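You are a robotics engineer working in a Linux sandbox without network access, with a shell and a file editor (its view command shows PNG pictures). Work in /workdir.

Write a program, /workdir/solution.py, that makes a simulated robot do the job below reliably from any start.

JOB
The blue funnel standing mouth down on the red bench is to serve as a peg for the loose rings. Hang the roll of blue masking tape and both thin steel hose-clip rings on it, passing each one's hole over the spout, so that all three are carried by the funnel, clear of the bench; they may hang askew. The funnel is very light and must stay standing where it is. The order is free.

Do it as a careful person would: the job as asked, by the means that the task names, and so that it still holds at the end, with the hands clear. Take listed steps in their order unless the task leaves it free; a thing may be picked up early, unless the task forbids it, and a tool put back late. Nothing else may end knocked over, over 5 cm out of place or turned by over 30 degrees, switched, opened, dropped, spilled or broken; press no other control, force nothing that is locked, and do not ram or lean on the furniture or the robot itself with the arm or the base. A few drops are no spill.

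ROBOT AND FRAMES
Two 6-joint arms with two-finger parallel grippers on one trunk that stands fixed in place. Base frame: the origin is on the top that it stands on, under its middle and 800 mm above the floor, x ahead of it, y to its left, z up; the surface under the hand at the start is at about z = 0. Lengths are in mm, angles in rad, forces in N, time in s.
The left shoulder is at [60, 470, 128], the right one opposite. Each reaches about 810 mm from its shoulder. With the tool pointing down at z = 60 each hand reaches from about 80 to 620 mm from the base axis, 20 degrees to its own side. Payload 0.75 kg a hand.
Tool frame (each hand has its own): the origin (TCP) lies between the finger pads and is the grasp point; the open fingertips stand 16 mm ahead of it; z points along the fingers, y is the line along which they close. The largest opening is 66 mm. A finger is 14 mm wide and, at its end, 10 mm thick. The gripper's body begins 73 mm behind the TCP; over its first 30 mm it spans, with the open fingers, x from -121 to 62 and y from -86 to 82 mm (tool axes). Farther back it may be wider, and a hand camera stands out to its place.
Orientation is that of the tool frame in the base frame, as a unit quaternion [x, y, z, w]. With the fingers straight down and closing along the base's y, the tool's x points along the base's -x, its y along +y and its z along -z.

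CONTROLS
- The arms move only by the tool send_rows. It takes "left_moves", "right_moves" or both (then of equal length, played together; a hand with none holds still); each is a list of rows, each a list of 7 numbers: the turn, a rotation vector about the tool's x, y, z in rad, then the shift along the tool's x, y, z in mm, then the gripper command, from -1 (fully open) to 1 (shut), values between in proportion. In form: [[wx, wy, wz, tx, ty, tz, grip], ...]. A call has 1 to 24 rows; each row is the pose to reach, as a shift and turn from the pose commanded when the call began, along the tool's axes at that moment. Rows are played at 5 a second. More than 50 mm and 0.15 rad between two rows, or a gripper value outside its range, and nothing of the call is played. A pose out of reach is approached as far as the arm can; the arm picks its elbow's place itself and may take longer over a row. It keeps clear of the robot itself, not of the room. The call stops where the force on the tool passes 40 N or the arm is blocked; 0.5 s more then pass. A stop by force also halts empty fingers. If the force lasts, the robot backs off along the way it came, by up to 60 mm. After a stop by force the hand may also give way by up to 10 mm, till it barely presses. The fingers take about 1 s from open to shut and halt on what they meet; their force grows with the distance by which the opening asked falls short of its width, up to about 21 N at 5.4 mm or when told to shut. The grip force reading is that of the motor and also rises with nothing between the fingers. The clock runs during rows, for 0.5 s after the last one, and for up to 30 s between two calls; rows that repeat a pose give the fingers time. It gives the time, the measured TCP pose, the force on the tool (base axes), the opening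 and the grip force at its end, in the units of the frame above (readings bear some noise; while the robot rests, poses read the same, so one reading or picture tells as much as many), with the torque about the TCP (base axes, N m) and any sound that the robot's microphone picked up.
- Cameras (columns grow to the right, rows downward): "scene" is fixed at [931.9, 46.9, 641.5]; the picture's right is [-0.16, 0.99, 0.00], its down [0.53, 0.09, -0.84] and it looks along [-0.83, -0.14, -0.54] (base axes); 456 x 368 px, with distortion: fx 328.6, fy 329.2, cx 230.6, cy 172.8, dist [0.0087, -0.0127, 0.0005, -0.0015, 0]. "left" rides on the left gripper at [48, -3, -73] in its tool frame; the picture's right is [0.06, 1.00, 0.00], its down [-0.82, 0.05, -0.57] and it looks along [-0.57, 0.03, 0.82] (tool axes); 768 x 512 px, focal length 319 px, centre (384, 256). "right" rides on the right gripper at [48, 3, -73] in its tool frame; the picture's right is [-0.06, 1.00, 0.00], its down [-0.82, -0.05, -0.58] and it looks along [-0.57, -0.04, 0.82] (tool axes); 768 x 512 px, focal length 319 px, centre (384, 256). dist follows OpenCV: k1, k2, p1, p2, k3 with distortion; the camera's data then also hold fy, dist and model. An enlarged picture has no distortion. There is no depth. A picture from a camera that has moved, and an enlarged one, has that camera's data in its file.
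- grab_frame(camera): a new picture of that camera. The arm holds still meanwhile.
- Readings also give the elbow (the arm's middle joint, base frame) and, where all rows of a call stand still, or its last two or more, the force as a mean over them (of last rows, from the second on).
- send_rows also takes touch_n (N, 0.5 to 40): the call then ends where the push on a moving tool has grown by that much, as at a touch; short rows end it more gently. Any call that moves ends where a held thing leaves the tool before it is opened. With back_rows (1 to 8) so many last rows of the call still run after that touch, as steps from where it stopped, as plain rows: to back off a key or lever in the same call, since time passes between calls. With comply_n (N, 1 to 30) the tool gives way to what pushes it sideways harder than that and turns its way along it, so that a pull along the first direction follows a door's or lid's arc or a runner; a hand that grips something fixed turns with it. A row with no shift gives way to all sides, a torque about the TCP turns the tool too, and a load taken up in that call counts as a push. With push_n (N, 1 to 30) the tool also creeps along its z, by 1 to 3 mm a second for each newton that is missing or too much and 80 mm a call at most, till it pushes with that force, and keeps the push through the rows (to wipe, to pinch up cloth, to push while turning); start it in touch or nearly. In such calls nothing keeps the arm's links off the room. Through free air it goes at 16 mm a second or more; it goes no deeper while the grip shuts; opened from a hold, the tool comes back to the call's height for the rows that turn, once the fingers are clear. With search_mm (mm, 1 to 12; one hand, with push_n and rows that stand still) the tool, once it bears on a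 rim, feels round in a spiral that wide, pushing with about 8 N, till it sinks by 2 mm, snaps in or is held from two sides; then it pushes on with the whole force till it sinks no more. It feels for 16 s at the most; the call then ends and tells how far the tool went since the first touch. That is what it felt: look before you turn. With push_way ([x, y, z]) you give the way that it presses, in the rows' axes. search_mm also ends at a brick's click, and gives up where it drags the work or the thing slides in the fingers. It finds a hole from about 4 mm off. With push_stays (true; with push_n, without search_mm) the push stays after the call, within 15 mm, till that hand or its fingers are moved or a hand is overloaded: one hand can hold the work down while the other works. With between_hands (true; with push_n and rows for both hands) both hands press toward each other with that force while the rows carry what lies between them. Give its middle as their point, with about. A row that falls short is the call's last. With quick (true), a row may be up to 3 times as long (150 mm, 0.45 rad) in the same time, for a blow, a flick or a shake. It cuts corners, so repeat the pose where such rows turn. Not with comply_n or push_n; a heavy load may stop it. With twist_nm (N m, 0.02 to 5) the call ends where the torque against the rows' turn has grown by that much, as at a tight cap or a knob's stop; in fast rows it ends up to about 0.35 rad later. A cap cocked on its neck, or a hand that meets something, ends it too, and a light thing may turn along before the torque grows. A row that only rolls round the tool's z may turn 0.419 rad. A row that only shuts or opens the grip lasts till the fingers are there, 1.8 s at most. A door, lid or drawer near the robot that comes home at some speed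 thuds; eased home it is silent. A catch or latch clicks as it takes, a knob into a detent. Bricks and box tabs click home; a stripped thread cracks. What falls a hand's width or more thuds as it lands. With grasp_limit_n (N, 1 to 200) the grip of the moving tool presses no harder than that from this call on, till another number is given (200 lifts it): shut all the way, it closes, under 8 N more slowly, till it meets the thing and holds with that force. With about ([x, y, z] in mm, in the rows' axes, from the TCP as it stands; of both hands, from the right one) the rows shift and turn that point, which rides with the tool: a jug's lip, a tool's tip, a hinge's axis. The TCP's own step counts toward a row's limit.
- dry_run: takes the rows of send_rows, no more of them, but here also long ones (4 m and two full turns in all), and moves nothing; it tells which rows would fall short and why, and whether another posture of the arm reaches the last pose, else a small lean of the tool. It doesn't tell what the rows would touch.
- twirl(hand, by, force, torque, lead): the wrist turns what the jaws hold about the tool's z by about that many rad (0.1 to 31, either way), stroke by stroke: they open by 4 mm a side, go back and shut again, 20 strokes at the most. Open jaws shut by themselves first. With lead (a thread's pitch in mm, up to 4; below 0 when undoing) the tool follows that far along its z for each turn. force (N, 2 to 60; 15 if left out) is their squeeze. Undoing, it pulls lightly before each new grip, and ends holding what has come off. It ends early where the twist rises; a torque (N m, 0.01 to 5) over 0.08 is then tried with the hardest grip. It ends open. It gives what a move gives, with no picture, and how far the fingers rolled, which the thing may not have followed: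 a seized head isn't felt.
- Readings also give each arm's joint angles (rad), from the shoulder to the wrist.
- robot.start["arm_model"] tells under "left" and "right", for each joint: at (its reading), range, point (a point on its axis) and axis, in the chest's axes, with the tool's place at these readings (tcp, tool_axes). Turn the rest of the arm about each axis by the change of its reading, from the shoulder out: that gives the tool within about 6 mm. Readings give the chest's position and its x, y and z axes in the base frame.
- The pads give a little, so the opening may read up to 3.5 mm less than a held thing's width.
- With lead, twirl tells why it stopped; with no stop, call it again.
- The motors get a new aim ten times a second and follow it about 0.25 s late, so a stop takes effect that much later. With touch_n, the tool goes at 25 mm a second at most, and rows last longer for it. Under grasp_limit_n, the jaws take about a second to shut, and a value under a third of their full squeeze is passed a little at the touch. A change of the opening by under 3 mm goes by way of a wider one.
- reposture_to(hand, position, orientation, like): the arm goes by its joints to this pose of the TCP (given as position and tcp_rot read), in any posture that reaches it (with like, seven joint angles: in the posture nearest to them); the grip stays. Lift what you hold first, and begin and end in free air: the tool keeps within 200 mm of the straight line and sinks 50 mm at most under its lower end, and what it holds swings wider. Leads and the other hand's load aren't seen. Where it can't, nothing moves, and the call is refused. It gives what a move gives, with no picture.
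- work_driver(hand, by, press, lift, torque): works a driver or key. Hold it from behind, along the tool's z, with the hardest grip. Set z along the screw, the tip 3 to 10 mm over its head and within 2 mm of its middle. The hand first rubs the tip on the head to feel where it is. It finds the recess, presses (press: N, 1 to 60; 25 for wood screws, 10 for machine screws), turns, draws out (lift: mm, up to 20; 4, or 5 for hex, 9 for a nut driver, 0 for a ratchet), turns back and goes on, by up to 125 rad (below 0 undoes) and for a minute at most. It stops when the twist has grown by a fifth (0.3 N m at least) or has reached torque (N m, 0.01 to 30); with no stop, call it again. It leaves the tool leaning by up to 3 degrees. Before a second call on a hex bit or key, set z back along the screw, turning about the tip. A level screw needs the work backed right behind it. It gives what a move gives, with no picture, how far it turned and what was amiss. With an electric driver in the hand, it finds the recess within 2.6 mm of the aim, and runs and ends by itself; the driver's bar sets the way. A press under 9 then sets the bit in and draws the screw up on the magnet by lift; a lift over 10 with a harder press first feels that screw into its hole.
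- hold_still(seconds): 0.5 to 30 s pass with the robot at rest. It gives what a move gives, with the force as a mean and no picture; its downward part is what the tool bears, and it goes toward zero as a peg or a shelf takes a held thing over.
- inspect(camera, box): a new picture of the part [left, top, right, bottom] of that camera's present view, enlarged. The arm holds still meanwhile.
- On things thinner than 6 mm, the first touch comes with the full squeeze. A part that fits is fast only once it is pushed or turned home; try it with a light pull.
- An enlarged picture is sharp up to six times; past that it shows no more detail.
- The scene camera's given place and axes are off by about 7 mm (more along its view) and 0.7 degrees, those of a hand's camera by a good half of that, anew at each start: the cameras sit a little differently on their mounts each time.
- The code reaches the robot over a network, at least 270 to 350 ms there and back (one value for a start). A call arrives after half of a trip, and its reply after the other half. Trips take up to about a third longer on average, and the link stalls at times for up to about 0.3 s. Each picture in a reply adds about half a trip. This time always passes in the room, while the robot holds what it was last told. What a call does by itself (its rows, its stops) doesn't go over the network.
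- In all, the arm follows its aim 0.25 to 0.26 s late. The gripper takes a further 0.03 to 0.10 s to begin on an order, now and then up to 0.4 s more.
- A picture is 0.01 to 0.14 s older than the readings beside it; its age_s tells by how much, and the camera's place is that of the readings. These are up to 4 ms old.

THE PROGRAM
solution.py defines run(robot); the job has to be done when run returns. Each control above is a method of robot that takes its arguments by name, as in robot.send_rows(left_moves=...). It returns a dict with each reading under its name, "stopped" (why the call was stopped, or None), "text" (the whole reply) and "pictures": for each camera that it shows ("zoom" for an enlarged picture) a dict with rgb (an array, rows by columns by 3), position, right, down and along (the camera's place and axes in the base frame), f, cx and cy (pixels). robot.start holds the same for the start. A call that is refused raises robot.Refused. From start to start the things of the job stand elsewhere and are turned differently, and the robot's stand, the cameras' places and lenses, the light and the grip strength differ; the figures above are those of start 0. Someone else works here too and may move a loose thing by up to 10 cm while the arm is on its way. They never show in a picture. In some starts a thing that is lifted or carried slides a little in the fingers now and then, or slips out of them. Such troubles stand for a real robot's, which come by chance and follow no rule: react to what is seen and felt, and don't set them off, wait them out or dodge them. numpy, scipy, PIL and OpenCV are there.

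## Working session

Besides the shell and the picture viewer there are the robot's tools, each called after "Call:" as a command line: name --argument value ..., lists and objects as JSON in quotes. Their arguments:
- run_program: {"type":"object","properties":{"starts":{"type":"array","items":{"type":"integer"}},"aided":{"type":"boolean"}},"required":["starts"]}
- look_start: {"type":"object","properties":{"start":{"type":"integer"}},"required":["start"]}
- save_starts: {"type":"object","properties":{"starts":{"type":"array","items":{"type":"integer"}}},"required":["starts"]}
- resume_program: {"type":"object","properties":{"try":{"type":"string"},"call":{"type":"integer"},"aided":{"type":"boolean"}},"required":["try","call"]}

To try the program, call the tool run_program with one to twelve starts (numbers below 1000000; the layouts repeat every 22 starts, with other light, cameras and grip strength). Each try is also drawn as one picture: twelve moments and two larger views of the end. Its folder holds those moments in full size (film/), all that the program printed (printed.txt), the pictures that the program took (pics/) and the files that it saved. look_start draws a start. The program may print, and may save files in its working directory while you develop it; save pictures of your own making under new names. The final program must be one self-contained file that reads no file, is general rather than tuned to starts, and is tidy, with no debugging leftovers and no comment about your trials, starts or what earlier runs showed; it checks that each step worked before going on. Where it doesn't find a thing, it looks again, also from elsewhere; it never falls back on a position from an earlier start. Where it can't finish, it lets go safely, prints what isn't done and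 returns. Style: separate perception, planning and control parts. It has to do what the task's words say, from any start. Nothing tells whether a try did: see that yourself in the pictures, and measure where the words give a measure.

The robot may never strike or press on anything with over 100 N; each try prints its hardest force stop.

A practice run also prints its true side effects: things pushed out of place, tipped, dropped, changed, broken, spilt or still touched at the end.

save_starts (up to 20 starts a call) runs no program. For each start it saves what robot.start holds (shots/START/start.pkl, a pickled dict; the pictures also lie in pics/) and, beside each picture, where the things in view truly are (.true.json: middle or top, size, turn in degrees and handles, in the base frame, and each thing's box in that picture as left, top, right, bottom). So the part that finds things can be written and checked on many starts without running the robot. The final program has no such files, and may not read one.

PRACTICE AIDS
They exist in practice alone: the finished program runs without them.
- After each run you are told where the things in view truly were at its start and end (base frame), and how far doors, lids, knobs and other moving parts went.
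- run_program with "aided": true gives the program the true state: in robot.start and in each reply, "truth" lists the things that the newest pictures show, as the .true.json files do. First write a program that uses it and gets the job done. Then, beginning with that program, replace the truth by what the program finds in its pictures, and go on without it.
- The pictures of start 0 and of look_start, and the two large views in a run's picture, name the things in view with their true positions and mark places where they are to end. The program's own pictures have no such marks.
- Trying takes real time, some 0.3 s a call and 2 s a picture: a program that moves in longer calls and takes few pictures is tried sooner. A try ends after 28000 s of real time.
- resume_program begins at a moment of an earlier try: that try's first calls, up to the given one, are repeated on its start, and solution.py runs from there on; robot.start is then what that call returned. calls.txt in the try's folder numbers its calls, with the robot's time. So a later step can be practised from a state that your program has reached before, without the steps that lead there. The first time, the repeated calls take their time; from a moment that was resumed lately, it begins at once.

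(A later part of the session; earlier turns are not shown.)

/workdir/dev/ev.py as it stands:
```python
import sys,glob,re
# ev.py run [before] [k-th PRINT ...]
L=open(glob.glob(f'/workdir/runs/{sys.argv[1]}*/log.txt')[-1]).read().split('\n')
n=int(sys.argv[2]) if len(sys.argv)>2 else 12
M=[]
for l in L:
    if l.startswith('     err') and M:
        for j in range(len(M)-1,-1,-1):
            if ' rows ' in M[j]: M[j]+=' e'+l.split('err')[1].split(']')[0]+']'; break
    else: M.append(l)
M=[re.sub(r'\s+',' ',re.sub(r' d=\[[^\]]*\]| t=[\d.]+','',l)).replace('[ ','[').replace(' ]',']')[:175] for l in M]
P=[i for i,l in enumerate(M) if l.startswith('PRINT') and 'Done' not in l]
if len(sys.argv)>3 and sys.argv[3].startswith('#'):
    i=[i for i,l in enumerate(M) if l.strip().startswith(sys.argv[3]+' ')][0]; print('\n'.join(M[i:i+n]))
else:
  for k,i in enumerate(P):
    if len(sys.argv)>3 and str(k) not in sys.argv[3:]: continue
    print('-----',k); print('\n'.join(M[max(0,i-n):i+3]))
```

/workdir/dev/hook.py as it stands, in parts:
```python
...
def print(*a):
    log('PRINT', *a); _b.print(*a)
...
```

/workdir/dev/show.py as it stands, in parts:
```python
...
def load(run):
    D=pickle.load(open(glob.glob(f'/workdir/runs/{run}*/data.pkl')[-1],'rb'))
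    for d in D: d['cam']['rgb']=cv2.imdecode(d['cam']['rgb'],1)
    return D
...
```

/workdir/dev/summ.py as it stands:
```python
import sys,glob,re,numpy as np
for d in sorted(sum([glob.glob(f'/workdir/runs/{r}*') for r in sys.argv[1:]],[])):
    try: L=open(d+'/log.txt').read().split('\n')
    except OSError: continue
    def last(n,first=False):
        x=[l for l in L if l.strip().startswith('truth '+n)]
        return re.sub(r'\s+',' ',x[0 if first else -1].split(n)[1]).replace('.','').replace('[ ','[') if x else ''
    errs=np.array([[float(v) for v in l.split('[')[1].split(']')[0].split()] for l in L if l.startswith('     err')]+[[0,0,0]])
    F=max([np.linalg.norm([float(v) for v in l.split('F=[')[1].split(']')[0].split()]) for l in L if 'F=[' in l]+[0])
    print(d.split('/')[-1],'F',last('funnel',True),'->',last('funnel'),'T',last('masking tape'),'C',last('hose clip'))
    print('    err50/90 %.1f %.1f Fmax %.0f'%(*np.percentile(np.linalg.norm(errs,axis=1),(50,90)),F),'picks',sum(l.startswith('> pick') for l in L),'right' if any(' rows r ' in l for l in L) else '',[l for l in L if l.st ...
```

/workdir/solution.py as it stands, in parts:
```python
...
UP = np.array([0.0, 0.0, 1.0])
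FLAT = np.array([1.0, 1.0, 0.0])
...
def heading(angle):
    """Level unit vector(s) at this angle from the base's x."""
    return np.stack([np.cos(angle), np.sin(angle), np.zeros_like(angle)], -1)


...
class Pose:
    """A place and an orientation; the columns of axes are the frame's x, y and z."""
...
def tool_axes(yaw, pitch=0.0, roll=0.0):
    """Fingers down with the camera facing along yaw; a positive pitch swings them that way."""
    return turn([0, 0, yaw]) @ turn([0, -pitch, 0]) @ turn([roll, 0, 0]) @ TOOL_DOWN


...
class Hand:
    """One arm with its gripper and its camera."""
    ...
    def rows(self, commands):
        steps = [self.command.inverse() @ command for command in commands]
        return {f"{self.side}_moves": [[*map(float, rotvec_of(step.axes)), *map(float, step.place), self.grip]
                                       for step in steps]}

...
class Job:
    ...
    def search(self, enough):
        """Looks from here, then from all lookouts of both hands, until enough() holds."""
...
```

Call:
run_program --starts '[21,2,3,6,8,9]' --aided true

```text
start 21: the program ran to its end; ended at 1152 s after 1566 calls; force stops 0; side effects: none; picture: runs/020_start21/film.png
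truly, at the start (base frame, mm): masking tape middle [271.0, 427.0, 13.0], turned -164.0 degrees; funnel middle [206.0, 249.0, 63.0], turned 33.0 degrees; hose clip middle [24.0, 163.0, 6.0], turned 140.0 degrees; hose clip middle [60.0, 370.0, 6.0], turned -73.0 degrees; pink shop rag middle [404.0, -405.0, 14.0]; wire brush middle [305.0, -515.0, 20.0], turned -86.0 degrees; parts scale tare button middle [489.0, -555.0, 19.0], slid to -0.0 (shut 0.0, open 2.0); grease brush middle [410.0, -610.0, 5.0], turned -82.0 degrees; parts scale middle [575.0, -500.0, 9.0], turned -90.0 degrees; vernier gauge middle [207.0, -501.0, 3.0], turned -87.0 degrees; vernier slider middle [213.0, -455.0, 4.0], slid to 30.0 (shut 0.0, open 150.0); measuring jug middle [605.0, -325.0, 73.0], turned -20.0 degrees; C-clamp screw middle [278.0, -277.0, 13.0], turned to 0.0 degrees (shut 0.0, open 16920.0); tin of brake grease middle [515.0, -230.0, 15.0], turned -80.0 degrees; black worn brake pad middle [195.0, -280.0, 5.0], turned -97.0 degrees; C-clamp foot middle [274.0, -171.0, 13.0], slid to 0.0 (shut 0.0, open 118.0)
truly, at the end (base frame, mm): masking tape middle [198.0, 244.0, 46.0], turned 98.0 degrees; funnel middle [210.0, 249.0, 63.0], turned 34.0 degrees; hose clip middle [195.0, 251.0, 65.0], turned -128.0 degrees; hose clip middle [60.0, 370.0, 6.0], turned -73.0 degrees; pink shop rag middle [404.0, -405.0, 14.0]; wire brush middle [305.0, -515.0, 20.0], turned -86.0 degrees; parts scale tare button middle [489.0, -555.0, 19.0], slid to -0.0 (shut 0.0, open 2.0); grease brush middle [410.0, -610.0, 5.0], turned -82.0 degrees; parts scale middle [575.0, -500.0, 9.0], turned -90.0 degrees; vernier gauge middle [207.0, -501.0, 3.0], turned -87.0 degrees; vernier slider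 middle [213.0, -455.0, 4.0], slid to 30.0 (shut 0.0, open 150.0); measuring jug middle [605.0, -325.0, 73.0], turned -20.0 degrees; C-clamp screw middle [278.0, -277.0, 13.0], turned to 0.0 degrees (shut 0.0, open 16920.0); tin of brake grease middle [515.0, -230.0, 15.0], turned -80.0 degrees; old dirty brake caliper right sleeve middle [285.0, 579.0, 35.0], slid to 0.0 (shut 0.0, open 58.0); black charger clamp middle [497.0, 446.0, 12.0], turned 56.0 degrees
truly, parts that move: parts scale tare button slides from 0 (shut) to 2 (open) mm: -0 at the start, -0 to -0 on the way, -0 at the end; vernier slider slides from 0 (shut) to 150 (open) mm: 30 at the start, 30 to 30 on the way, 30 at the end; C-clamp screw turns from 0 (shut) to 16920 (open) degrees: 0 at the start, 0 to 0 on the way, 0 at the end; C-clamp foot slides from 0 (shut) to 118 (open) mm: 0 at the start, 0 to 0 on the way, 0 at the end; old dirty brake caliper right sleeve slides from 0 (shut) to 58 (open) mm: 0 at the start, 0 to 0 on the way, 0 at the end; old dirty brake caliper bleed screw turns from 0 (shut) to 90 (open) degrees: 0 at the start, 0 to 0 on the way, 0 at the end; old dirty brake caliper piston slides from 0 (shut) to 16 (open) mm: 8.4 at the start, 8.4 to 8.4 on the way, 8.4 at the end; old rusty brake caliper bleed screw turns from 0 (shut) to 90 (open) degrees: 0 at the start, 0 to 0 on the way, 0 at the end
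Trying again: the hose clip is not where it was.
Trying again: the fingers do not get round the hose clip.
Trying again: the fingers do not get round the hose clip.
Trying again: the fingers do not get round the hose clip.
Trying again: the fingers do not get round the hose clip.
Trying again: the fingers do not get round the hose clip.
Trying again: the fingers do not get round the hose clip.
Trying again: the fingers do not get round the hose clip.
Trying again: the fingers do not get round the hose clip.
Trying again: the fingers do not get round the hose clip.
Trying again: there is no way to take the hose clip.
Trying again: there is no way to take the hose clip.
Trying again: there is no way to take the hose clip.
Done: roll of tape, 1 of 1 seen hanging on the funnel.
Not done: hose clip, 1 of 2 seen hanging on the funnel.

start 2: the program ran to its end; ended at 455 s after 202 calls; force stops 0; side effects: none; picture: runs/020_start2/film.png
truly, at the start (base frame, mm): masking tape middle [256.0, 247.0, 13.0], turned -71.0 degrees; funnel middle [200.0, 63.0, 63.0], turned -179.0 degrees; hose clip middle [137.0, -63.0, 6.0], turned 93.0 degrees; hose clip middle [41.0, 168.0, 6.0], turned 38.0 degrees; C-clamp screw middle [278.0, -477.0, 13.0], turned to 0.0 degrees (shut 0.0, open 16920.0); tin of brake grease middle [515.0, -430.0, 15.0], turned -80.0 degrees; old dirty brake caliper right sleeve middle [285.0, 379.0, 35.0], slid to 0.0 (shut 0.0, open 58.0); pink shop rag middle [404.0, -605.0, 14.0]; old dirty brake caliper bleed screw middle [333.0, 402.0, 39.0], turned to 0.0 degrees (shut 0.0, open 90.0); caliper guide pin middle [435.0, -329.0, 7.0], turned -99.0 degrees; old dirty brake caliper piston middle [263.0, 429.0, 37.0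], slid to 8.4 (shut 0.0, open 16.0); C-clamp foot middle [274.0, -371.0, 13.0], slid to 0.0 (shut 0.0, open 118.0); measuring jug middle [605.0, -525.0, 73.0], turned -20.0 degrees; blue C-clamp middle [307.0, -318.0, 13.0], turned -88.0 degrees; old dirty brake caliper middle [264.0, 429.0, 36.0], turned -94.0 degrees; lid middle [650.0, -385.0, 216.0], turned -82.0 degrees
truly, at the end (base frame, mm): masking tape middle [218.0, 66.0, 45.0], turned -59.0 degrees; funnel middle [209.0, 64.0, 63.0], turned -178.0 degrees; hose clip middle [219.0, 53.0, 73.0], turned -177.0 degrees; hose clip middle [227.0, 59.0, 66.0], turned 78.0 degrees; old dirty brake caliper right sleeve middle [285.0, 379.0, 35.0], slid to 0.0 (shut 0.0, open 58.0); old dirty brake caliper piston middle [263.0, 429.0, 37.0], slid to 8.4 (shut 0.0, open 16.0); old dirty brake caliper middle [264.0, 429.0, 36.0], turned -94.0 degrees; clean new outer brake pad middle [442.0, 407.0, 41.0], turned -110.0 degrees; C-clamp foot middle [274.0, -371.0, 13.0], slid to 0.0 (shut 0.0, open 118.0); blue C-clamp middle [307.0, -318.0, 13.0], turned -88.0 degrees; clean new inner brake pad middle [486.0, 391.0, 41.0], turned -110.0 degrees; C-clamp screw middle [278.0, -477.0, 13.0], turned to 0.0 degrees (shut 0.0, open 16920.0); caliper guide pin middle [435.0, -329.0, 7.0], turned -99.0 degrees; red charger clamp middle [643.0, 352.0, 235.0], turned 25.0 degrees; grey-brown brake caliper middle [504.0, 384.0, 36.0], turned -110.0 degrees; red clamp lever middle [640.0, 351.0, 208.0], turned to 5.7 degrees (shut 0.0, open 24.0)
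truly, parts that move: C-clamp screw turns from 0 (shut) to 16920 (open) degrees: 0 at the start, 0 to 0 on the way, 0 at the end; old dirty brake caliper right sleeve slides from 0 (shut) to 58 (open) mm: 0 at the start, 0 to 0 on the way, 0 at the end; old dirty brake caliper bleed screw turns from 0 (shut) to 90 (open) degrees: 0 at the start, 0 to 0 on the way, 0 at the end; old dirty brake caliper piston slides from 0 (shut) to 16 (open) mm: 8.4 at the start, 8.4 to 8.4 on the way, 8.4 at the end; C-clamp foot slides from 0 (shut) to 118 (open) mm: 0 at the start, 0 to 0 on the way, 0 at the end; old dirty brake caliper left sleeve slides from 0 (shut) to 58 (open) mm: 0 at the start, 0 to 0 on the way, 0 at the end; old rusty brake caliper piston slides from 0 (shut) to 16 (open) mm: 8.4 at the start, 8.4 to 8.4 on the way, 8.4 at the end; old rusty brake caliper left sleeve slides from 0 (shut) to 58 (open) mm: 0 at the start, 0 to 0 on the way, -0 at the end
Trying again: the hose clip is not where it was.
Trying again: the hose clip is held only by its edge.
Trying again: stopped in row 10 (right hand): the held thing left the tool.
Done: roll of tape, 1 of 1 seen hanging on the funnel.
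Done: hose clip, 2 of 2 seen hanging on the funnel.

start 3: the program ran to its end; ended at 1165 s after 843 calls; force stops 9, the hardest at 58 N; side effects: funnel was pushed out of place; picture: runs/020_start3/film.png
truly, at the start (base frame, mm): masking tape middle [246.0, 480.0, 13.0], turned -179.0 degrees; funnel middle [136.0, 241.0, 63.0], turned 178.0 degrees; hose clip middle [-4.0, 174.0, 6.0], turned -87.0 degrees; hose clip middle [89.0, 345.0, 6.0], turned -16.0 degrees; pink shop rag middle [404.0, -405.0, 14.0]; wire brush middle [305.0, -515.0, 20.0], turned -86.0 degrees; parts scale tare button middle [489.0, -555.0, 19.0], slid to -0.0 (shut 0.0, open 2.0); grease brush middle [410.0, -610.0, 5.0], turned -82.0 degrees; parts scale middle [575.0, -500.0, 9.0], turned -90.0 degrees; vernier gauge middle [207.0, -501.0, 3.0], turned -87.0 degrees; vernier slider middle [213.0, -455.0, 4.0], slid to 30.0 (shut 0.0, open 150.0); measuring jug middle [605.0, -325.0, 73.0], turned -20.0 degrees; C-clamp screw middle [278.0, -277.0, 13.0], turned to 0.0 degrees (shut 0.0, open 16920.0); tin of brake grease middle [515.0, -230.0, 15.0], turned -80.0 degrees; black worn brake pad middle [195.0, -280.0, 5.0], turned -97.0 degrees; old rusty brake caliper left sleeve middle [293.0, 118.0, 35.0], slid to 0.0 (shut 0.0, open 58.0)
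truly, at the end (base frame, mm): masking tape middle [90.0, 282.0, 45.0], turned 121.0 degrees; funnel middle [80.0, 282.0, 63.0], turned -179.0 degrees; hose clip middle [93.0, 293.0, 65.0], turned 170.0 degrees; hose clip middle [82.0, 360.0, 6.0], turned -40.0 degrees; pink shop rag middle [404.0, -405.0, 14.0]; wire brush middle [305.0, -515.0, 20.0], turned -86.0 degrees; parts scale tare button middle [489.0, -555.0, 19.0], slid to -0.0 (shut 0.0, open 2.0); grease brush middle [410.0, -610.0, 5.0], turned -82.0 degrees; parts scale middle [575.0, -500.0, 9.0], turned -90.0 degrees; vernier gauge middle [207.0, -501.0, 3.0], turned -87.0 degrees; vernier slider middle [213.0, -455.0, 4.0], slid to 30.0 (shut 0.0, open 150.0); measuring jug middle [605.0, -325.0, 73.0], turned -20.0 degrees; C-clamp screw middle [278.0, -277.0, 13.0], turned to 0.0 degrees (shut 0.0, open 16920.0); tin of brake grease middle [515.0, -230.0, 15.0], turned -80.0 degrees; old dirty brake caliper right sleeve middle [285.0, 579.0, 35.0], slid to 0.0 (shut 0.0, open 58.0); black charger clamp middle [497.0, 446.0, 12.0], turned 56.0 degrees
truly, parts that move: parts scale tare button slides from 0 (shut) to 2 (open) mm: -0 at the start, -0 to -0 on the way, -0 at the end; vernier slider slides from 0 (shut) to 150 (open) mm: 30 at the start, 30 to 30 on the way, 30 at the end; C-clamp screw turns from 0 (shut) to 16920 (open) degrees: 0 at the start, 0 to 0 on the way, 0 at the end; old rusty brake caliper left sleeve slides from 0 (shut) to 58 (open) mm: 0 at the start, 0 to 0 on the way, 0 at the end; old dirty brake caliper right sleeve slides from 0 (shut) to 58 (open) mm: 0 at the start, 0 to 0 on the way, 0 at the end; old dirty brake caliper bleed screw turns from 0 (shut)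 to 90 (open) degrees: 0 at the start, 0 to 0 on the way, 0 at the end; old dirty brake caliper piston slides from 0 (shut) to 16 (open) mm: 8.4 at the start, 8.4 to 8.4 on the way, 8.4 at the end; old rusty brake caliper bleed screw turns from 0 (shut) to 90 (open) degrees: 0 at the start, 0 to 0 on the way, 0 at the end
Trying again: the roll of tape is not where it was.
Trying again: the spout is not seen.
Trying again: the spout is not seen.
Trying again: the spout is not seen.
Trying again: the spout is not seen.
Trying again: the spout is not seen.
Trying again: stopped in row 7 (left hand): the force on the tool passed its limit at 47 N (the readings are from after the stop).
Trying again: stopped in row 7 (left hand): the force on the tool passed its limit at 40 N (the readings are from after the stop).
Trying again: stopped in row 4 (left hand): the force on the tool passed its limit at 54 N (the readings are from after the stop).
Trying again: stopped in row 7 (left hand): the force on the tool passed its limit at 51 N (the readings are from after the stop).
Trying again: stopped in row 3 (left hand): the force on the tool passed its limit at 46 N (the readings are from after the stop).
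Trying again: stopped in row 9 (left hand): the force on the tool passed its limit at 42 N (the readings are from after the stop).
Trying again: stopped in row 7 (left hand): the force on the tool passed its limit at 45 N (the readings are from after the stop).
Trying again: the fingers do not get round the hose clip.
Trying again: stopped in row 14 (left hand): the force on the tool passed its limit at 45 N (the readings are from after the stop).
Trying again: stopped in row 7 (left hand): the force on the tool passed its limit at 58 N (the readings are from after the stop).
Trying again: the hose clip is not where it was.
Trying again: the hose clip is not where it was.
Trying again: the hose clip is not where it was.
Done: roll of tape, 1 of 1 seen hanging on the funnel.
Not done: hose clip, 1 of 2 seen hanging on the funnel.

start 6: the program ran to its end; ended at 283 s after 129 calls; force stops 0; side effects: none; picture: runs/020_start6/film.png
truly, at the start (base frame, mm): masking tape middle [271.0, 263.0, 13.0], turned 78.0 degrees; funnel middle [253.0, 106.0, 63.0], turned 8.0 degrees; hose clip middle [117.0, -7.0, 6.0], turned -136.0 degrees; hose clip middle [64.0, 177.0, 6.0], turned -74.0 degrees; tin of brake grease middle [515.0, -430.0, 15.0], turned -80.0 degrees; pink shop rag middle [404.0, -605.0, 14.0]; caliper guide pin middle [435.0, -329.0, 7.0], turned -99.0 degrees; measuring jug middle [605.0, -525.0, 73.0], turned -20.0 degrees; blue C-clamp middle [307.0, -318.0, 13.0], turned -88.0 degrees; black worn brake pad middle [195.0, -480.0, 5.0], turned -97.0 degrees; brake fluid bottle middle [650.0, -385.0, 112.0], turned -82.0 degrees; old dirty brake caliper right sleeve middle [285.0, 379.0, 35.0], slid to 0.0 (shut 0.0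, open 58.0); old dirty brake caliper bleed screw middle [333.0, 402.0, 39.0], turned to 0.0 degrees (shut 0.0, open 90.0); rusty worn brake pad middle [200.0, -305.0, 5.0], turned -82.0 degrees; steel parts dish middle [530.0, -240.0, 21.0], turned -90.0 degrees; old dirty brake caliper piston middle [263.0, 429.0, 37.0], slid to 8.4 (shut 0.0, open 16.0)
truly, at the end (base frame, mm): masking tape middle [242.0, 106.0, 47.0], turned 110.0 degrees; funnel middle [257.0, 107.0, 63.0], turned 8.0 degrees; hose clip middle [247.0, 116.0, 65.0], turned 172.0 degrees; hose clip middle [246.0, 97.0, 74.0], turned 4.0 degrees; C-clamp screw middle [278.0, -477.0, 13.0], turned to 0.0 degrees (shut 0.0, open 16920.0); tin of brake grease middle [515.0, -430.0, 15.0], turned -80.0 degrees; pink shop rag middle [404.0, -605.0, 14.0]; caliper guide pin middle [435.0, -329.0, 7.0], turned -99.0 degrees; C-clamp foot middle [274.0, -371.0, 13.0], slid to 0.0 (shut 0.0, open 118.0); measuring jug middle [605.0, -525.0, 73.0], turned -20.0 degrees; blue C-clamp middle [307.0, -318.0, 13.0], turned -88.0 degrees; old dirty brake caliper bleed screw middle [333.0, 402.0, 39.0], turned to 0.0 degrees (shut 0.0, open 90.0); old dirty brake caliper right sleeve middle [285.0, 379.0, 35.0], slid to 0.0 (shut 0.0, open 58.0); old dirty brake caliper piston middle [263.0, 429.0, 37.0], slid to 8.4 (shut 0.0, open 16.0); black worn brake pad middle [195.0, -480.0, 5.0], turned -97.0 degrees; old dirty brake caliper middle [264.0, 429.0, 36.0], turned -94.0 degrees
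truly, parts that move: old dirty brake caliper right sleeve slides from 0 (shut) to 58 (open) mm: 0 at the start, 0 to 0 on the way, 0 at the end; old dirty brake caliper bleed screw turns from 0 (shut) to 90 (open) degrees: 0 at the start, 0 to 0 on the way, 0 at the end; old dirty brake caliper piston slides from 0 (shut) to 16 (open) mm: 8.4 at the start, 8.4 to 8.4 on the way, 8.4 at the end; old dirty brake caliper left sleeve slides from 0 (shut) to 58 (open) mm: 0 at the start, 0 to 0 on the way, 0 at the end; C-clamp screw turns from 0 (shut) to 16920 (open) degrees: 0 at the start, 0 to 0 on the way, 0 at the end; C-clamp foot slides from 0 (shut) to 118 (open) mm: 0 at the start, 0 to 0 on the way, 0 at the end; old rusty brake caliper left sleeve slides from 0 (shut) to 58 (open) mm: 0 at the start, 0 to 0 on the way, 0 at the end; old rusty brake caliper piston slides from 0 (shut) to 16 (open) mm: 8.4 at the start, 8.4 to 8.4 on the way, 8.4 at the end
Trying again: the roll of tape is not in the fingers.
Done: roll of tape, 1 of 1 seen hanging on the funnel.
Done: hose clip, 2 of 2 seen hanging on the funnel.

start 8: the program ran to its end; ended at 302 s after 132 calls; force stops 0; side effects: none; picture: runs/020_start8/film.png
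truly, at the start (base frame, mm): masking tape middle [236.0, 262.0, 13.0], turned -175.0 degrees; funnel middle [201.0, 73.0, 63.0], turned -130.0 degrees; hose clip middle [139.0, -130.0, 6.0], turned -69.0 degrees; hose clip middle [100.0, 227.0, 6.0], turned -15.0 degrees; spray button middle [441.0, 523.0, 214.0], slid to -0.0 (shut 0.0, open 3.0); C-clamp screw middle [278.0, -477.0, 13.0], turned to 0.0 degrees (shut 0.0, open 16920.0); tin of brake grease middle [515.0, -430.0, 15.0], turned -80.0 degrees; pink shop rag middle [404.0, -605.0, 14.0]; caliper guide pin middle [435.0, -329.0, 7.0], turned -99.0 degrees; C-clamp foot middle [274.0, -371.0, 13.0], slid to 0.0 (shut 0.0, open 118.0); measuring jug middle [605.0, -525.0, 73.0], turned -20.0 degrees; blue C-clamp middle [307.0, -318.0, 13.0], turned -88.0 degrees; brake cleaner can middle [441.0, 523.0, 103.0], turned -160.0 degrees; lid middle [650.0, -385.0, 216.0], turned -82.0 degrees; black worn brake pad middle [195.0, -480.0, 5.0], turned -97.0 degrees; old dirty brake caliper left sleeve middle [292.0, 476.0, 35.0], slid to 0.0 (shut 0.0, open 58.0)
truly, at the end (base frame, mm): masking tape middle [206.0, 83.0, 47.0], turned 156.0 degrees; funnel middle [204.0, 72.0, 63.0], turned -131.0 degrees; hose clip middle [205.0, 72.0, 66.0], turned -53.0 degrees; hose clip middle [213.0, 69.0, 76.0], turned -2.0 degrees; spray button middle [441.0, 523.0, 214.0], slid to -0.0 (shut 0.0, open 3.0); brake cleaner can middle [441.0, 523.0, 103.0], turned -160.0 degrees; old dirty brake caliper middle [264.0, 429.0, 36.0], turned -94.0 degrees; clean new outer brake pad middle [442.0, 407.0, 41.0], turned -110.0 degrees; C-clamp foot middle [274.0, -371.0, 13.0], slid to 0.0 (shut 0.0, open 118.0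); blue C-clamp middle [307.0, -318.0, 13.0], turned -88.0 degrees; clean new inner brake pad middle [486.0, 391.0, 41.0], turned -110.0 degrees; C-clamp screw middle [278.0, -477.0, 13.0], turned to 0.0 degrees (shut 0.0, open 16920.0); red charger clamp middle [643.0, 352.0, 235.0], turned 25.0 degrees; caliper guide pin middle [435.0, -329.0, 7.0], turned -99.0 degrees; grey-brown brake caliper middle [504.0, 384.0, 36.0], turned -110.0 degrees; red clamp lever middle [640.0, 351.0, 208.0], turned to 5.7 degrees (shut 0.0, open 24.0)
truly, parts that move: spray button slides from 0 (shut) to 3 (open) mm: -0 at the start, -0 to -0 on the way, -0 at the end; C-clamp screw turns from 0 (shut) to 16920 (open) degrees: 0 at the start, 0 to 0 on the way, 0 at the end; C-clamp foot slides from 0 (shut) to 118 (open) mm: 0 at the start, 0 to 0 on the way, 0 at the end; old dirty brake caliper left sleeve slides from 0 (shut) to 58 (open) mm: 0 at the start, 0 to 0 on the way, 0 at the end; old dirty brake caliper piston slides from 0 (shut) to 16 (open) mm: 8.4 at the start, 8.4 to 8.4 on the way, 8.4 at the end; old dirty brake caliper right sleeve slides from 0 (shut) to 58 (open) mm: 0 at the start, 0 to 0 on the way, 0 at the end; old dirty brake caliper bleed screw turns from 0 (shut) to 90 (open) degrees: 0 at the start, 0 to 0 on the way, 0 at the end; vernier slider slides from 0 (shut) to 150 (open) mm: 30 at the start, 30 to 30 on the way, 30 at the end
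Done: roll of tape, 1 of 1 seen hanging on the funnel.
Done: hose clip, 2 of 2 seen hanging on the funnel.

start 9: the program ran to its end; ended at 337 s after 175 calls; force stops 0; side effects: none; picture: runs/020_start9/film.png
truly, at the start (base frame, mm): masking tape middle [270.0, 450.0, 13.0], turned -90.0 degrees; funnel middle [178.0, 317.0, 63.0], turned -5.0 degrees; hose clip middle [59.0, 133.0, 6.0], turned -130.0 degrees; hose clip middle [48.0, 347.0, 6.0], turned -140.0 degrees; pink shop rag middle [404.0, -405.0, 14.0]; wire brush middle [305.0, -515.0, 20.0], turned -86.0 degrees; parts scale tare button middle [489.0, -555.0, 19.0], slid to -0.0 (shut 0.0, open 2.0); grease brush middle [410.0, -610.0, 5.0], turned -82.0 degrees; parts scale middle [575.0, -500.0, 9.0], turned -90.0 degrees; vernier gauge middle [207.0, -501.0, 3.0], turned -87.0 degrees; vernier slider middle [213.0, -455.0, 4.0], slid to 30.0 (shut 0.0, open 150.0); measuring jug middle [605.0, -325.0, 73.0], turned -20.0 degrees; C-clamp screw middle [278.0, -277.0, 13.0], turned to 0.0 degrees (shut 0.0, open 16920.0); tin of brake grease middle [515.0, -230.0, 15.0], turned -80.0 degrees; black worn brake pad middle [195.0, -280.0, 5.0], turned -97.0 degrees; old dirty brake caliper right sleeve middle [285.0, 579.0, 35.0], slid to 0.0 (shut 0.0, open 58.0)
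truly, at the end (base frame, mm): masking tape middle [173.0, 319.0, 45.0], turned 177.0 degrees; funnel middle [183.0, 320.0, 63.0], turned -5.0 degrees; hose clip middle [163.0, 322.0, 65.0], turned -114.0 degrees; hose clip middle [162.0, 315.0, 75.0], turned -54.0 degrees; pink shop rag middle [404.0, -405.0, 14.0]; wire brush middle [305.0, -515.0, 20.0], turned -86.0 degrees; parts scale tare button middle [489.0, -555.0, 19.0], slid to -0.0 (shut 0.0, open 2.0); grease brush middle [410.0, -610.0, 5.0], turned -82.0 degrees; parts scale middle [575.0, -500.0, 9.0], turned -90.0 degrees; vernier gauge middle [207.0, -501.0, 3.0], turned -87.0 degrees; vernier slider middle [213.0, -455.0, 4.0], slid to 30.0 (shut 0.0, open 150.0); measuring jug middle [605.0, -325.0, 73.0], turned -20.0 degrees; C-clamp screw middle [278.0, -277.0, 13.0], turned to 0.0 degrees (shut 0.0, open 16920.0); tin of brake grease middle [515.0, -230.0, 15.0], turned -80.0 degrees; black charger clamp middle [497.0, 446.0, 12.0], turned 56.0 degrees; black worn brake pad middle [195.0, -280.0, 5.0], turned -97.0 degrees
truly, parts that move: parts scale tare button slides from 0 (shut) to 2 (open) mm: -0 at the start, -0 to -0 on the way, -0 at the end; vernier slider slides from 0 (shut) to 150 (open) mm: 30 at the start, 30 to 30 on the way, 30 at the end; C-clamp screw turns from 0 (shut) to 16920 (open) degrees: 0 at the start, 0 to 0 on the way, 0 at the end; old dirty brake caliper right sleeve slides from 0 (shut) to 58 (open) mm: 0 at the start, 0 to 0 on the way, 0 at the end; old dirty brake caliper bleed screw turns from 0 (shut) to 90 (open) degrees: 0 at the start, 0 to 0 on the way, 0 at the end; old dirty brake caliper piston slides from 0 (shut) to 16 (open) mm: 8.4 at the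 start, 8.4 to 8.4 on the way, 8.4 at the end; old rusty brake caliper bleed screw turns from 0 (shut) to 90 (open) degrees: 0 at the start, 0 to 0 on the way, 0 at the end; old rusty brake caliper left sleeve slides from 0 (shut) to 58 (open) mm: 0 at the start, 0 to 0 on the way, 0 at the end
Trying again: the roll of tape is not where it was.
Trying again: the hose clip is held only by its edge.
Done: roll of tape, 1 of 1 seen hanging on the funnel.
Done: hose clip, 2 of 2 seen hanging on the funnel.
```

```bash
cd /workdir/dev; python3 summ.py 020
```

```text
020_start2 F  [200 63 63] t0 ->  [209 64 63] t0 T  [218 66 45] t3 C  [219 53 73] t165 [227 59 66] t19
    err50/90 2.7 5.6 Fmax 35 picks 6 right ['END t 455.2 mount [-1.3 -1.6 -3.4]'] 
020_start21 F  [206 249 63] t0 ->  [211 249 63] t0 T  [198 244 46] t5 C  [195 251 65] t22 [60 370 6] t0
    err50/90 2.2 31.7 Fmax 18 picks 15  ['END t 1151.7 mount [ 0.  -1.7 -0.7]'] 
020_start3 F  [136 241 63] t0 ->  [80 282 63] t0 T  [90 282 45] t0 C  [93 293 66] t24 [82 360 6] t0
    err50/90 1.5 3.1 Fmax 37 picks 21  ['END t 1165.2 mount [ 2.2 -2.  -0.5]'] 
020_start6 F  [253 106 63] t0 ->  [257 107 63] t0 T  [242 106 47] t7 C  [247 116 65] t21 [246 97 74] t33
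    err50/90 1.6 2.7 Fmax 26 picks 4  ['END t 283.3 mount [ 7.5  1.1 -1.3]'] 
020_start8 F  [201 73 63] t0 ->  [204 73 63] t0 T  [206 82 47] t8 C  [205 72 66] t22 [213 69 76] t19
    err50/90 2.5 5.5 Fmax 30 picks 3 right ['END t 302.2 mount [ 4.6 -0.  -1.3]'] 
020_start9 F  [178 317 63] t0 ->  [182 320 63] t0 T  [174 318 46] t5 C  [163 322 65] t21 [162 315 75] t19
    err50/90 2.0 3.1 Fmax 17 picks 5  ['END t 336.3 mount [ 2.3 -2.  -2.1]'] 
```

```bash
cd /workdir/dev; python3 ev.py 020_start3 26 1 | cut -c1-150; grep -n "truth funnel" ../runs/020_start3/log.txt | cut -c1-60 | tr -s ' ' | tr '\n' ';'
```

```text
----- 1
 #50 look 24 zoom
 fit held s=0.27 at [232.2 383.1 37.4] tilt [-3.3 -2.1] | in tool [-0.1 46.4 25.1] [-0. -0.]
< pick cpu 6.0
> carry_to_spout
 #52 rows l n=24 p=[102.4 254.3 201.5] w=17.9 F=[0. 0. -4.] 
 truth masking tape [148. 267. 191.] t4
 #53 rows l n=4 p=[96.7 254.1 192.3] w=17.9 F=[1. -4. 3.] e [0.3 0.1 -1.2]
 truth masking tape [143. 265. 182.] t4
 #54 look 25 
 fit held s=0.26 at [145.7 254. 173.9] tilt [-8.3 0.2] | in tool [-0.2 46.4 25.1] [-0. 0.]
 #56 rows l n=4 p=[89.3 258.7 192.2] w=17.9 F=[2. -4. 5.] e [-1.1 0.1 -1.3]
 truth masking tape [136. 270. 182.] t5
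 #57 look 26 
 fit held s=0.26 at [138.2 258.5 173.9] tilt [-8.2 -0.2] | in tool [-0.2 46.4 25.1] [-0. -0.]
 #59 rows l n=4 p=[76.9 267.9 192.3] w=17.9 F=[1. -10. 5.] e [-1.5 0.4 -1.2]
 truth masking tape [124. 280. 182.] t4
 #60 look 27 
 fit held s=0.27 at [125.9 267.7 173.9] tilt [-8.1 0.] | in tool [-0.2 46.4 25.1] [-0. 0.]
 #62 rows l n=4 p=[71.1 272.3 192.9] w=17.9 F=[0. -8. 5.] e [-1.2 0.3 -0.6]
 truth masking tape [118. 284. 183.] t4
 #63 look 28 
 fit held s=0.27 at [119.8 272.3 174.5] tilt [-8. 0.] | in tool [-0.3 46.4 25.1] [-0. -0.]
 #65 rows l n=6 p=[114.4 241.1 194.] w=17.9 F=[0. -2. 5.] e [-0.1 0.3 0.5]
 truth masking tape [161. 252. 184.] t4
 #66 look 29 
 fit held s=0.26 at [163.6 241.8 175.3] tilt [-8. 0.2] | in tool [-0.3 46.4 25.1] [-0. -0.]
PRINT Trying again: the spout is not seen.
> put_down
 #67 rows l n=24 p=[252.3 334.2 145.5] w=17.9 F=[1. 1. 3.] e [0.9 1.3 1.]
1: truth funnel [136. 241. 63.] t0;701: truth funnel [138. 241. 62.] t0;742: truth funnel [145. 253. 62.] t1;778: truth funnel [145. 253. 60.] t0;785: truth funnel [144. 259. 61.] t0;791: truth funnel [145. 255. 63.] t0;834: truth funnel [144. 260. 61.] t0;840: truth funnel [144. 257. 63.] t0;881: truth funnel [144. 257. 60.] t0;888: truth funnel [146. 250. 62.] t0;935: truth funnel [130. 266. 62.] t2;941: truth funnel [130. 266. 63.] t0;1038: truth funnel [134. 264. 63.] t1;1085: truth funnel [131. 264. 62.] t0;1093: truth funnel [124. 265. 61.] t1;1105: truth funnel [116. 269. 63.] t0;1143: truth funnel [110. 272. 62.] t0;1244: truth funnel [103. 273. 63.] t0;1252: truth funnel [ 80. 282. 63.] t0;
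```

```bash
cd /workdir/dev; python3 show.py 020_start3 25-29,39-41 4;  python3 ev.py 020_start3 16 6 | cut -c1-150
```

```text
----- 6
< choose_grasp yaw -1.15 pitch -0.55 off 0 cpu 1.0
 #310 rows l n=14 p=[139.7 291.7 110.6] w=65.8 F=[1. -3. 6.] e [0.5 -1.6 0.2]
 #311 look 107 
 #312 look 108 zoom
 fit clip s=0.82 at [103.4 346.4 -3.3] tilt [-2.6 2.] | in tool [-3.9 -9.1 130.7] [31.9 -1.9]
> choose_grasp hose clip 
 #313 dry left hand would fall short: row 4 (row 4: the arm would meet the robot's body; short by 64.0 mm and 0.0 rad; no clear posture reaches the la
 #314 dry left hand would fall short: row 5 (row 5: the arm would meet the robot's body; short by 94.0 mm and 0.0 rad; no clear posture reaches the la
 #315 dry left hand would fall short: row 4 (row 4: the arm would meet the robot's body; short by 87.0 mm and 0.0 rad; no clear posture reaches the la
 #316 dry left hand would fall short: row 4 (row 4: the arm would meet the robot's body; short by 54.0 mm and 0.0 rad; no clear posture reaches the la
< choose_grasp yaw -1.23 pitch -0.68 off 0 cpu 0.9
 #318 rows l n=3 p=[120.4 279.2 104.2] w=65.8 F=[-2. 12. -3.] e [0.3 -0.6 -0.8]
 #319 look 109 zoom
 fit clip s=0.82 at [102.8 343.5 -3.1] tilt [-2.6 2.] | in tool [-9.7 1. 125.7] [35.8 0.4]
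 #320 rows l n=8 p=[113.3 300.5 67.6] w=65.8 F=[-1. 4. 3.] stopped in row 7 (left hand): the force on the tool passed its limit at 47 N (the readings 
 TEXT []
PRINT Trying again: stopped in row 7 (left hand): the force on the tool passed its limit at 47 N (the readings are from after the stop).
> let_go
 #321 rows l n=13 p=[128.2 252.7 143.4] w=65.8 F=[-4. 12. -4.] e [0.6 -0.3 0.7]
```

View /workdir/m0.png

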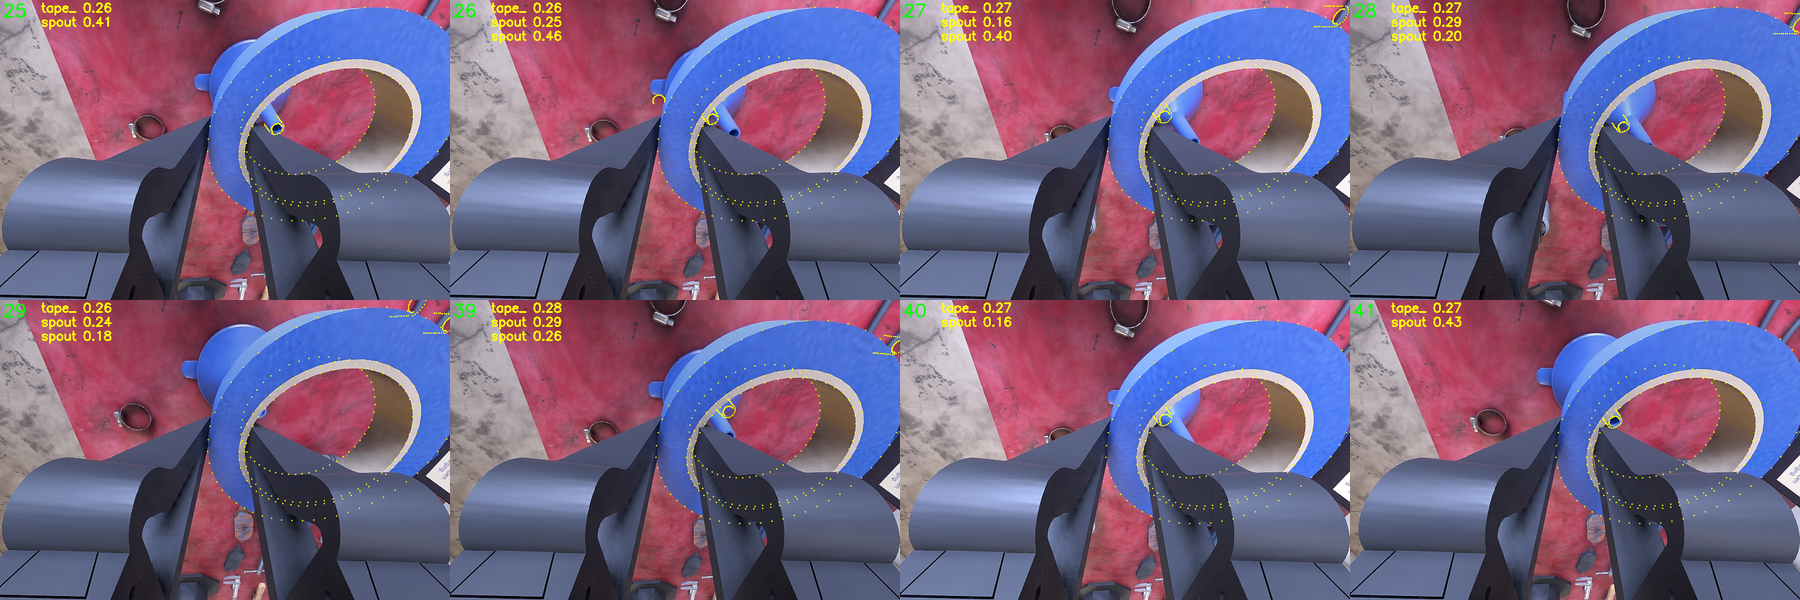

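```bash
cd /workdir/dev; python3 ev.py 020_start21 90 1 | grep -v " dry " | cut -c1-190 | tail -28; grep "< choose_grasp" ../runs/020_start21/log.txt | cut -c15-45 | tail -24 | tr '\n' ';'
```

```text
----- 1
< choose_grasp yaw -1.42 pitch -0.68 off -5 cpu 0.7
 #96 rows l n=20 p=[78.9 298.3 101.] w=65.4 F=[-0. -2. 5.] e [2.3 0.1 -0.4]
 #97 look 24 
 #98 look 25 zoom
 fit clip s=0.56 at [61.6 374.1 8.8] tilt [3.4 -1.] | in tool [2.5 -5.9 120.3] [34.7 3.9]
> choose_grasp hose clip 
< choose_grasp yaw -1.40 pitch -0.40 off -5 cpu 0.9
 #137 rows l n=5 p=[86.9 323.6 121.6] w=65.4 F=[2. -12. 2.] e [0.6 0.9 -2.2]
 #138 look 26 zoom
 fit clip s=0.51 at [61.3 375.6 8.5] tilt [1.9 -1.1] | in tool [2.6 -9.9 126.8] [22.8 -1.5]
 #139 rows l n=8 p=[75.5 349.5 65.5] w=65.4 F=[1. -1. 6.] e [0.2 -0.1 0.4]
 #140 look 27 zoom
 fit clip s=0.54 at [63.4 374.3 6.2] tilt [-1.9 -2.8] | in tool [0.1 -5.9 64.9] [21.2 -3.9]
 #141 rows l n=4 p=[75.2 350.6 60.8] w=65.4 F=[2. -1. 6.] e [7. -5.7 18.1]
 TEXT ["left hand out of reach, approached as far as the arm can: row 2 (row 2: the arm would meet the robot's body; short by 13.0 mm and 0.035 rad)"]
 #142 look 28 zoom
 fit clip s=0.53 at [63.3 373.9 5.8] tilt [-1. -1.7] | in tool [0.5 -6.4 60.3] [22. -2.]
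 #143 rows l n=6 p=[75. 351.6 60.4] w=65.4 F=[1. 1. 6.] e [6.6 -15. 37.7]
 TEXT ["left hand out of reach, approached as far as the arm can: row 1 (row 1: the arm would meet the robot's body; short by 7.0 mm and 0.017 rad)"]
 #144 look 29 zoom
 fit clip s=0.53 at [63.3 373.9 5.7] tilt [-1.4 -1.9] | in tool [0.1 -6.3 59.8] [21.9 -2.5]
 #145 rows l n=5 p=[74.9 352. 60.1] w=65.4 F=[-0. 1. 5.] e [6.9 -14.4 37.5]
 TEXT ["left hand out of reach, approached as far as the arm can: row 1 (row 1: the arm would meet the robot's body; short by 9.0 mm and 0.017 rad)"]
PRINT Trying again: the fingers do not get round the hose clip.
> let_go
 #146 rows l n=13 p=[81.6 315.7 139.4] w=65.4 F=[0. 0. -8.] e [-0.5 -0.5 -3.]
 yaw -2.15 pitch 0.20 off 0 cpu; yaw -1.42 pitch -0.68 off -5 c; yaw -1.40 pitch -0.40 off -5 c; yaw -2.73 pitch 0.00 off 0 cpu; yaw -2.73 pitch 0.00 off 0 cpu; yaw -1.42 pitch -0.68 off -5 c; yaw -1.40 pitch -0.68 off -5 c; yaw -1.42 pitch -0.55 off -5 c; yaw -1.40 pitch -0.55 off -5 c; yaw -1.42 pitch -0.68 off -5 c; yaw -1.40 pitch -0.55 off -5 c; yaw -1.42 pitch -0.55 off -5 c; yaw -1.40 pitch -0.55 off -5 c; yaw -1.42 pitch -0.55 off -5 c; yaw -1.40 pitch -0.55 off -5 c; yaw -1.42 pitch -0.68 off -5 c; yaw -1.40 pitch -0.55 off -5 c; yaw -1.42 pitch -0.68 off -5 c; yaw -1.40 pitch -0.68 off -5 c; yaw -1.42 pitch -0.55 off -5 c; yaw -1.40 pitch -0.55 off -5 c; yaw -1.42 pitch -0.68 off -5 c; yaw -1.57 pitch -0.68 off -5 c; yaw -1.41 pitch -0.68 off -5 c;
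```

```bash
cd /workdir/dev; python3 ev.py 020_start21 90 2 | grep -v " dry " | cut -c1-190 | tail -19|head -17; grep " dry " ../runs/020_start21/log.txt | sed 's/.*fall short: //' | sed 's/[0-9.]\+/N/g' | sort | uniq -c | sort -rn | head -4; grep -h "dry_run" ../runs/020_start21/calls.txt | head -2 | cut -c1-300
```

```text
 #280 rows l n=3 p=[90.9 297.2 104.9] w=65.9 F=[-3. 11. -1.] e [0.4 1.9 -1.1]
 #281 look 45 zoom
 fit clip s=0.56 at [61.5 374. 9.3] tilt [3.5 -1.] | in tool [-2.3 -10.5 125.7] [36.3 -0.2]
 #282 rows l n=8 p=[80.8 337.7 56.1] w=65.9 F=[0. -2. 6.] e [0.2 1.8 -0.3]
 #283 look 46 zoom
 fit clip s=0.54 at [63.1 372.7 7.4] tilt [1.7 -1.7] | in tool [-3.8 -8.2 61.5] [35.9 -2.1]
 #284 rows l n=4 p=[75.4 347.7 42.9] w=65.9 F=[2. -2. 7.] e [1.7 -1.5 4.5]
 TEXT ["left hand out of reach, approached as far as the arm can: row 3 (row 3: the arm would meet the robot's body; short by 6.0 mm and 0.017 rad)"]
 #285 look 47 zoom
 fit clip s=0.53 at [63.5 372.7 6.5] tilt [1.8 -1.8] | in tool [-4.2 -5.9 45.1] [36.1 -0.4]
 #286 rows l n=4 p=[75.3 348.2 42.6] w=65.9 F=[1. -1. 5.] e [4.2 -15.4 21.4]
 TEXT ["left hand out of reach, approached as far as the arm can: row 1 (row 1: the arm would meet the robot's body; short by 9.0 mm and 0.0 rad)"]
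 #287 look 48 zoom
 fit clip s=0.54 at [63.5 372.8 6.5] tilt [1.5 -2.3] | in tool [-4.5 -5.8 44.7] [35.8 -0.7]
 #288 rows l n=4 p=[75.3 348.7 42.5] w=65.9 F=[1. -0. 5.] e [4.4 -14.7 21.4]
 TEXT ["left hand out of reach, approached as far as the arm can: row 1 (row 1: the arm would meet the robot's body; short by 9.0 mm and 0.0 rad)"]
PRINT Trying again: the fingers do not get round the hose clip.
   1132 row N (row N: the arm would meet the robot's body; short by N mm and N rad; no clear posture reaches the last pose from here)
     63 row N (row N: the arm would meet the robot's body; short by N mm and N rad; no clear posture reaches the last pose from here; it does with the tool turned by [N, -
     58 row N (row N: the arm would meet the robot's body; short by N mm and N rad; no clear posture reaches the last pose from here; it does with the tool turned by [N, N
     18 row N (row N: the arm would meet the robot's body; short by N mm and N rad; another posture of the arm reaches the last pose)
16 48.6 s dry_run
20 56.8 s dry_run
```

```bash
cd /workdir/dev; cat > exp_base.py <<'EOF'

import re, pickle
def run(robot):
    h = Hand(robot, 'left')
    R = []
    az = -1.4
    cfg = [(0.0, p, z) for p in (0.2, 0.0, -0.2, -0.4, -0.55, -0.68) for z in (-3, 2, 7, 12, 20, 30, 45, 60, 80, 110)]
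    cfg += [(y, p, z) for y in (-2.1, -1.8, -1.5, -1.2, -0.9, -0.6, -0.45, -0.3, -0.15, 0.15, 0.3, 0.45, 0.6, 0.9, 1.2, 1.5, 1.8, 2.1) for p in (0.4, 0.0, -0.2, -0.4, -0.68) for z in (2, 45)]
    for yaw, pitch, z in cfg:
        axes = tool_axes(az + yaw, pitch)
        def at(r, z=z): return Pose(h.shoulder * FLAT + r * heading(az) + z * UP - axes @ [3.3, 0, 16], axes)
        radii = np.arange(290, 70, -10.0); res = None
        for stage in range(2):
            t = robot.dry_run(**h.rows([at(300, 200), at(300)] + [at(r) for r in radii]))['text']
            m = re.search(r'fall short: rows? (\d+)', t)
            if not m:
                if stage: res = (radii[-1], True)
                break
            k = int(m.group(1)) - 3
            if k < 0: break
            res = (radii[k], 'body' in t.split('fall short')[1][:90])
            radii = np.arange(radii[k] + 10, radii[k] - 0.6, -0.5)
        R.append((yaw, pitch, z, res))
    pickle.dump(R, open('exp.pkl', 'wb'))
EOF
cat parts/*.py exp_base.py > ../solution.py
```

```text
(no output)
```

Call:
run_program --starts '[21]' --aided true

```text
start 21: the program ran to its end; ended at 188 s after 449 calls; force stops 0; side effects: none; picture: runs/021_start21/film.png
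truly, at the start (base frame, mm): masking tape middle [271.0, 427.0, 13.0], turned -164.0 degrees; funnel middle [206.0, 249.0, 63.0], turned 33.0 degrees; hose clip middle [24.0, 163.0, 6.0], turned 140.0 degrees; hose clip middle [60.0, 370.0, 6.0], turned -73.0 degrees; pink shop rag middle [404.0, -405.0, 14.0]; wire brush middle [305.0, -515.0, 20.0], turned -86.0 degrees; parts scale tare button middle [489.0, -555.0, 19.0], slid to -0.0 (shut 0.0, open 2.0); grease brush middle [410.0, -610.0, 5.0], turned -82.0 degrees; parts scale middle [575.0, -500.0, 9.0], turned -90.0 degrees; vernier gauge middle [207.0, -501.0, 3.0], turned -87.0 degrees; vernier slider middle [213.0, -455.0, 4.0], slid to 30.0 (shut 0.0, open 150.0); measuring jug middle [605.0, -325.0, 73.0], turned -20.0 degrees; C-clamp screw middle [278.0, -277.0, 13.0], turned to 0.0 degrees (shut 0.0, open 16920.0); tin of brake grease middle [515.0, -230.0, 15.0], turned -80.0 degrees; black worn brake pad middle [195.0, -280.0, 5.0], turned -97.0 degrees; C-clamp foot middle [274.0, -171.0, 13.0], slid to 0.0 (shut 0.0, open 118.0)
truly, at the end (base frame, mm): masking tape middle [271.0, 427.0, 13.0], turned -164.0 degrees; funnel middle [206.0, 249.0, 63.0], turned 33.0 degrees; hose clip middle [24.0, 163.0, 6.0], turned 140.0 degrees; hose clip middle [60.0, 370.0, 6.0], turned -73.0 degrees; pink shop rag middle [404.0, -405.0, 14.0]; wire brush middle [305.0, -515.0, 20.0], turned -86.0 degrees; parts scale tare button middle [489.0, -555.0, 19.0], slid to -0.0 (shut 0.0, open 2.0); grease brush middle [410.0, -610.0, 5.0], turned -82.0 degrees; parts scale middle [575.0, -500.0, 9.0], turned -90.0 degrees; vernier gauge middle [207.0, -501.0, 3.0], turned -87.0 degrees; vernier slider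 middle [213.0, -455.0, 4.0], slid to 30.0 (shut 0.0, open 150.0); measuring jug middle [605.0, -325.0, 73.0], turned -20.0 degrees; C-clamp screw middle [278.0, -277.0, 13.0], turned to 0.0 degrees (shut 0.0, open 16920.0); tin of brake grease middle [515.0, -230.0, 15.0], turned -80.0 degrees; black worn brake pad middle [195.0, -280.0, 5.0], turned -97.0 degrees; C-clamp foot middle [274.0, -171.0, 13.0], slid to 0.0 (shut 0.0, open 118.0)
truly, parts that move: parts scale tare button slides from 0 (shut) to 2 (open) mm: -0 at the start, -0 to -0 on the way, -0 at the end; vernier slider slides from 0 (shut) to 150 (open) mm: 30 at the start, 30 to 30 on the way, 30 at the end; C-clamp screw turns from 0 (shut) to 16920 (open) degrees: 0 at the start, 0 to 0 on the way, 0 at the end; C-clamp foot slides from 0 (shut) to 118 (open) mm: 0 at the start, 0 to 0 on the way, 0 at the end
```

```bash
cd /workdir/dev; python3 - <<'EOF'
import pickle
R=pickle.load(open('/workdir/runs/021_start21/exp.pkl','rb'))
f=lambda r:'    -' if r is None else '%4.0f%s'%(r[0],' ' if r[1] else 'j')
for i in range(0,60,10): print('p%5.2f'%R[i][1],*[f(r[3]) for r in R[i:i+10]])
for i in range(60,len(R),10): print('y%5.2f'%R[i][0],*[f(r[3]) for r in R[i:i+10]])
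EOF
```

```text
p 0.20  178j  176j  170   164j  139j  137j  122   112   108j     -
p 0.00  151   125j  125j  125j  125j  113   113   106j  106j     -
p-0.20  112   112   112   112   112   106j  106j  106j  106j     -
p-0.40  100   100   100   100   100   105j  106j  106j  106j     -
p-0.55   92    92    92    94    99j  104j  106j  106j  106j     -
p-0.68   87j   87j   87j   90    96j  104j  105j  106j  106j     -
y-2.10     -     -     -     -     -     -     -     -     -     -
y-1.80     -     -     -     -     -     -     -     -     -     -
y-1.50  177j  158j  172   159j  176j  159j  176j  159j  172   159j
y-1.20  190   160   166j  158j  164   157j  160   154j  150   150 
y-0.90  194   164j  163   154j  156j  150   146j  144      -     -
y-0.60  194   160j  154j  142   142   135j  130   129j     -     -
y-0.45  188j  153   147j  134j  134   126j  120   123      -  122 
y-0.30  190j  145j  138j  126j  125j  118j  112   116j   98j  116j
y-0.15  190   144   131   119j  118j  112   105j  111    92   110 
y 0.15  194   144   128j  115j  115j  108j  102   108j   90   107j
y 0.30  193   140   136j  123   122   114   108j  114    96j  113 
y 0.45  188j  148j  144j  132   132   122   118j  120   105j  119j
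y 0.60  191   154   151   139j  140   130   128j  125j  114j  125j
y 0.90  198j  160j  158j  150   152   144   144   138j  132   134 
y 1.20  200j  164   164   153   158j  150   154j  150j  146j  147j
y 1.50  190j  162   174j  158j  168j  154j  174   154j  173   154 
y 1.80  170   157j  176j  157j  180   160   186j  163   198j  170j
y 2.10  156j  154j  170j  161   185j  164   195j  164j  212   184 
```

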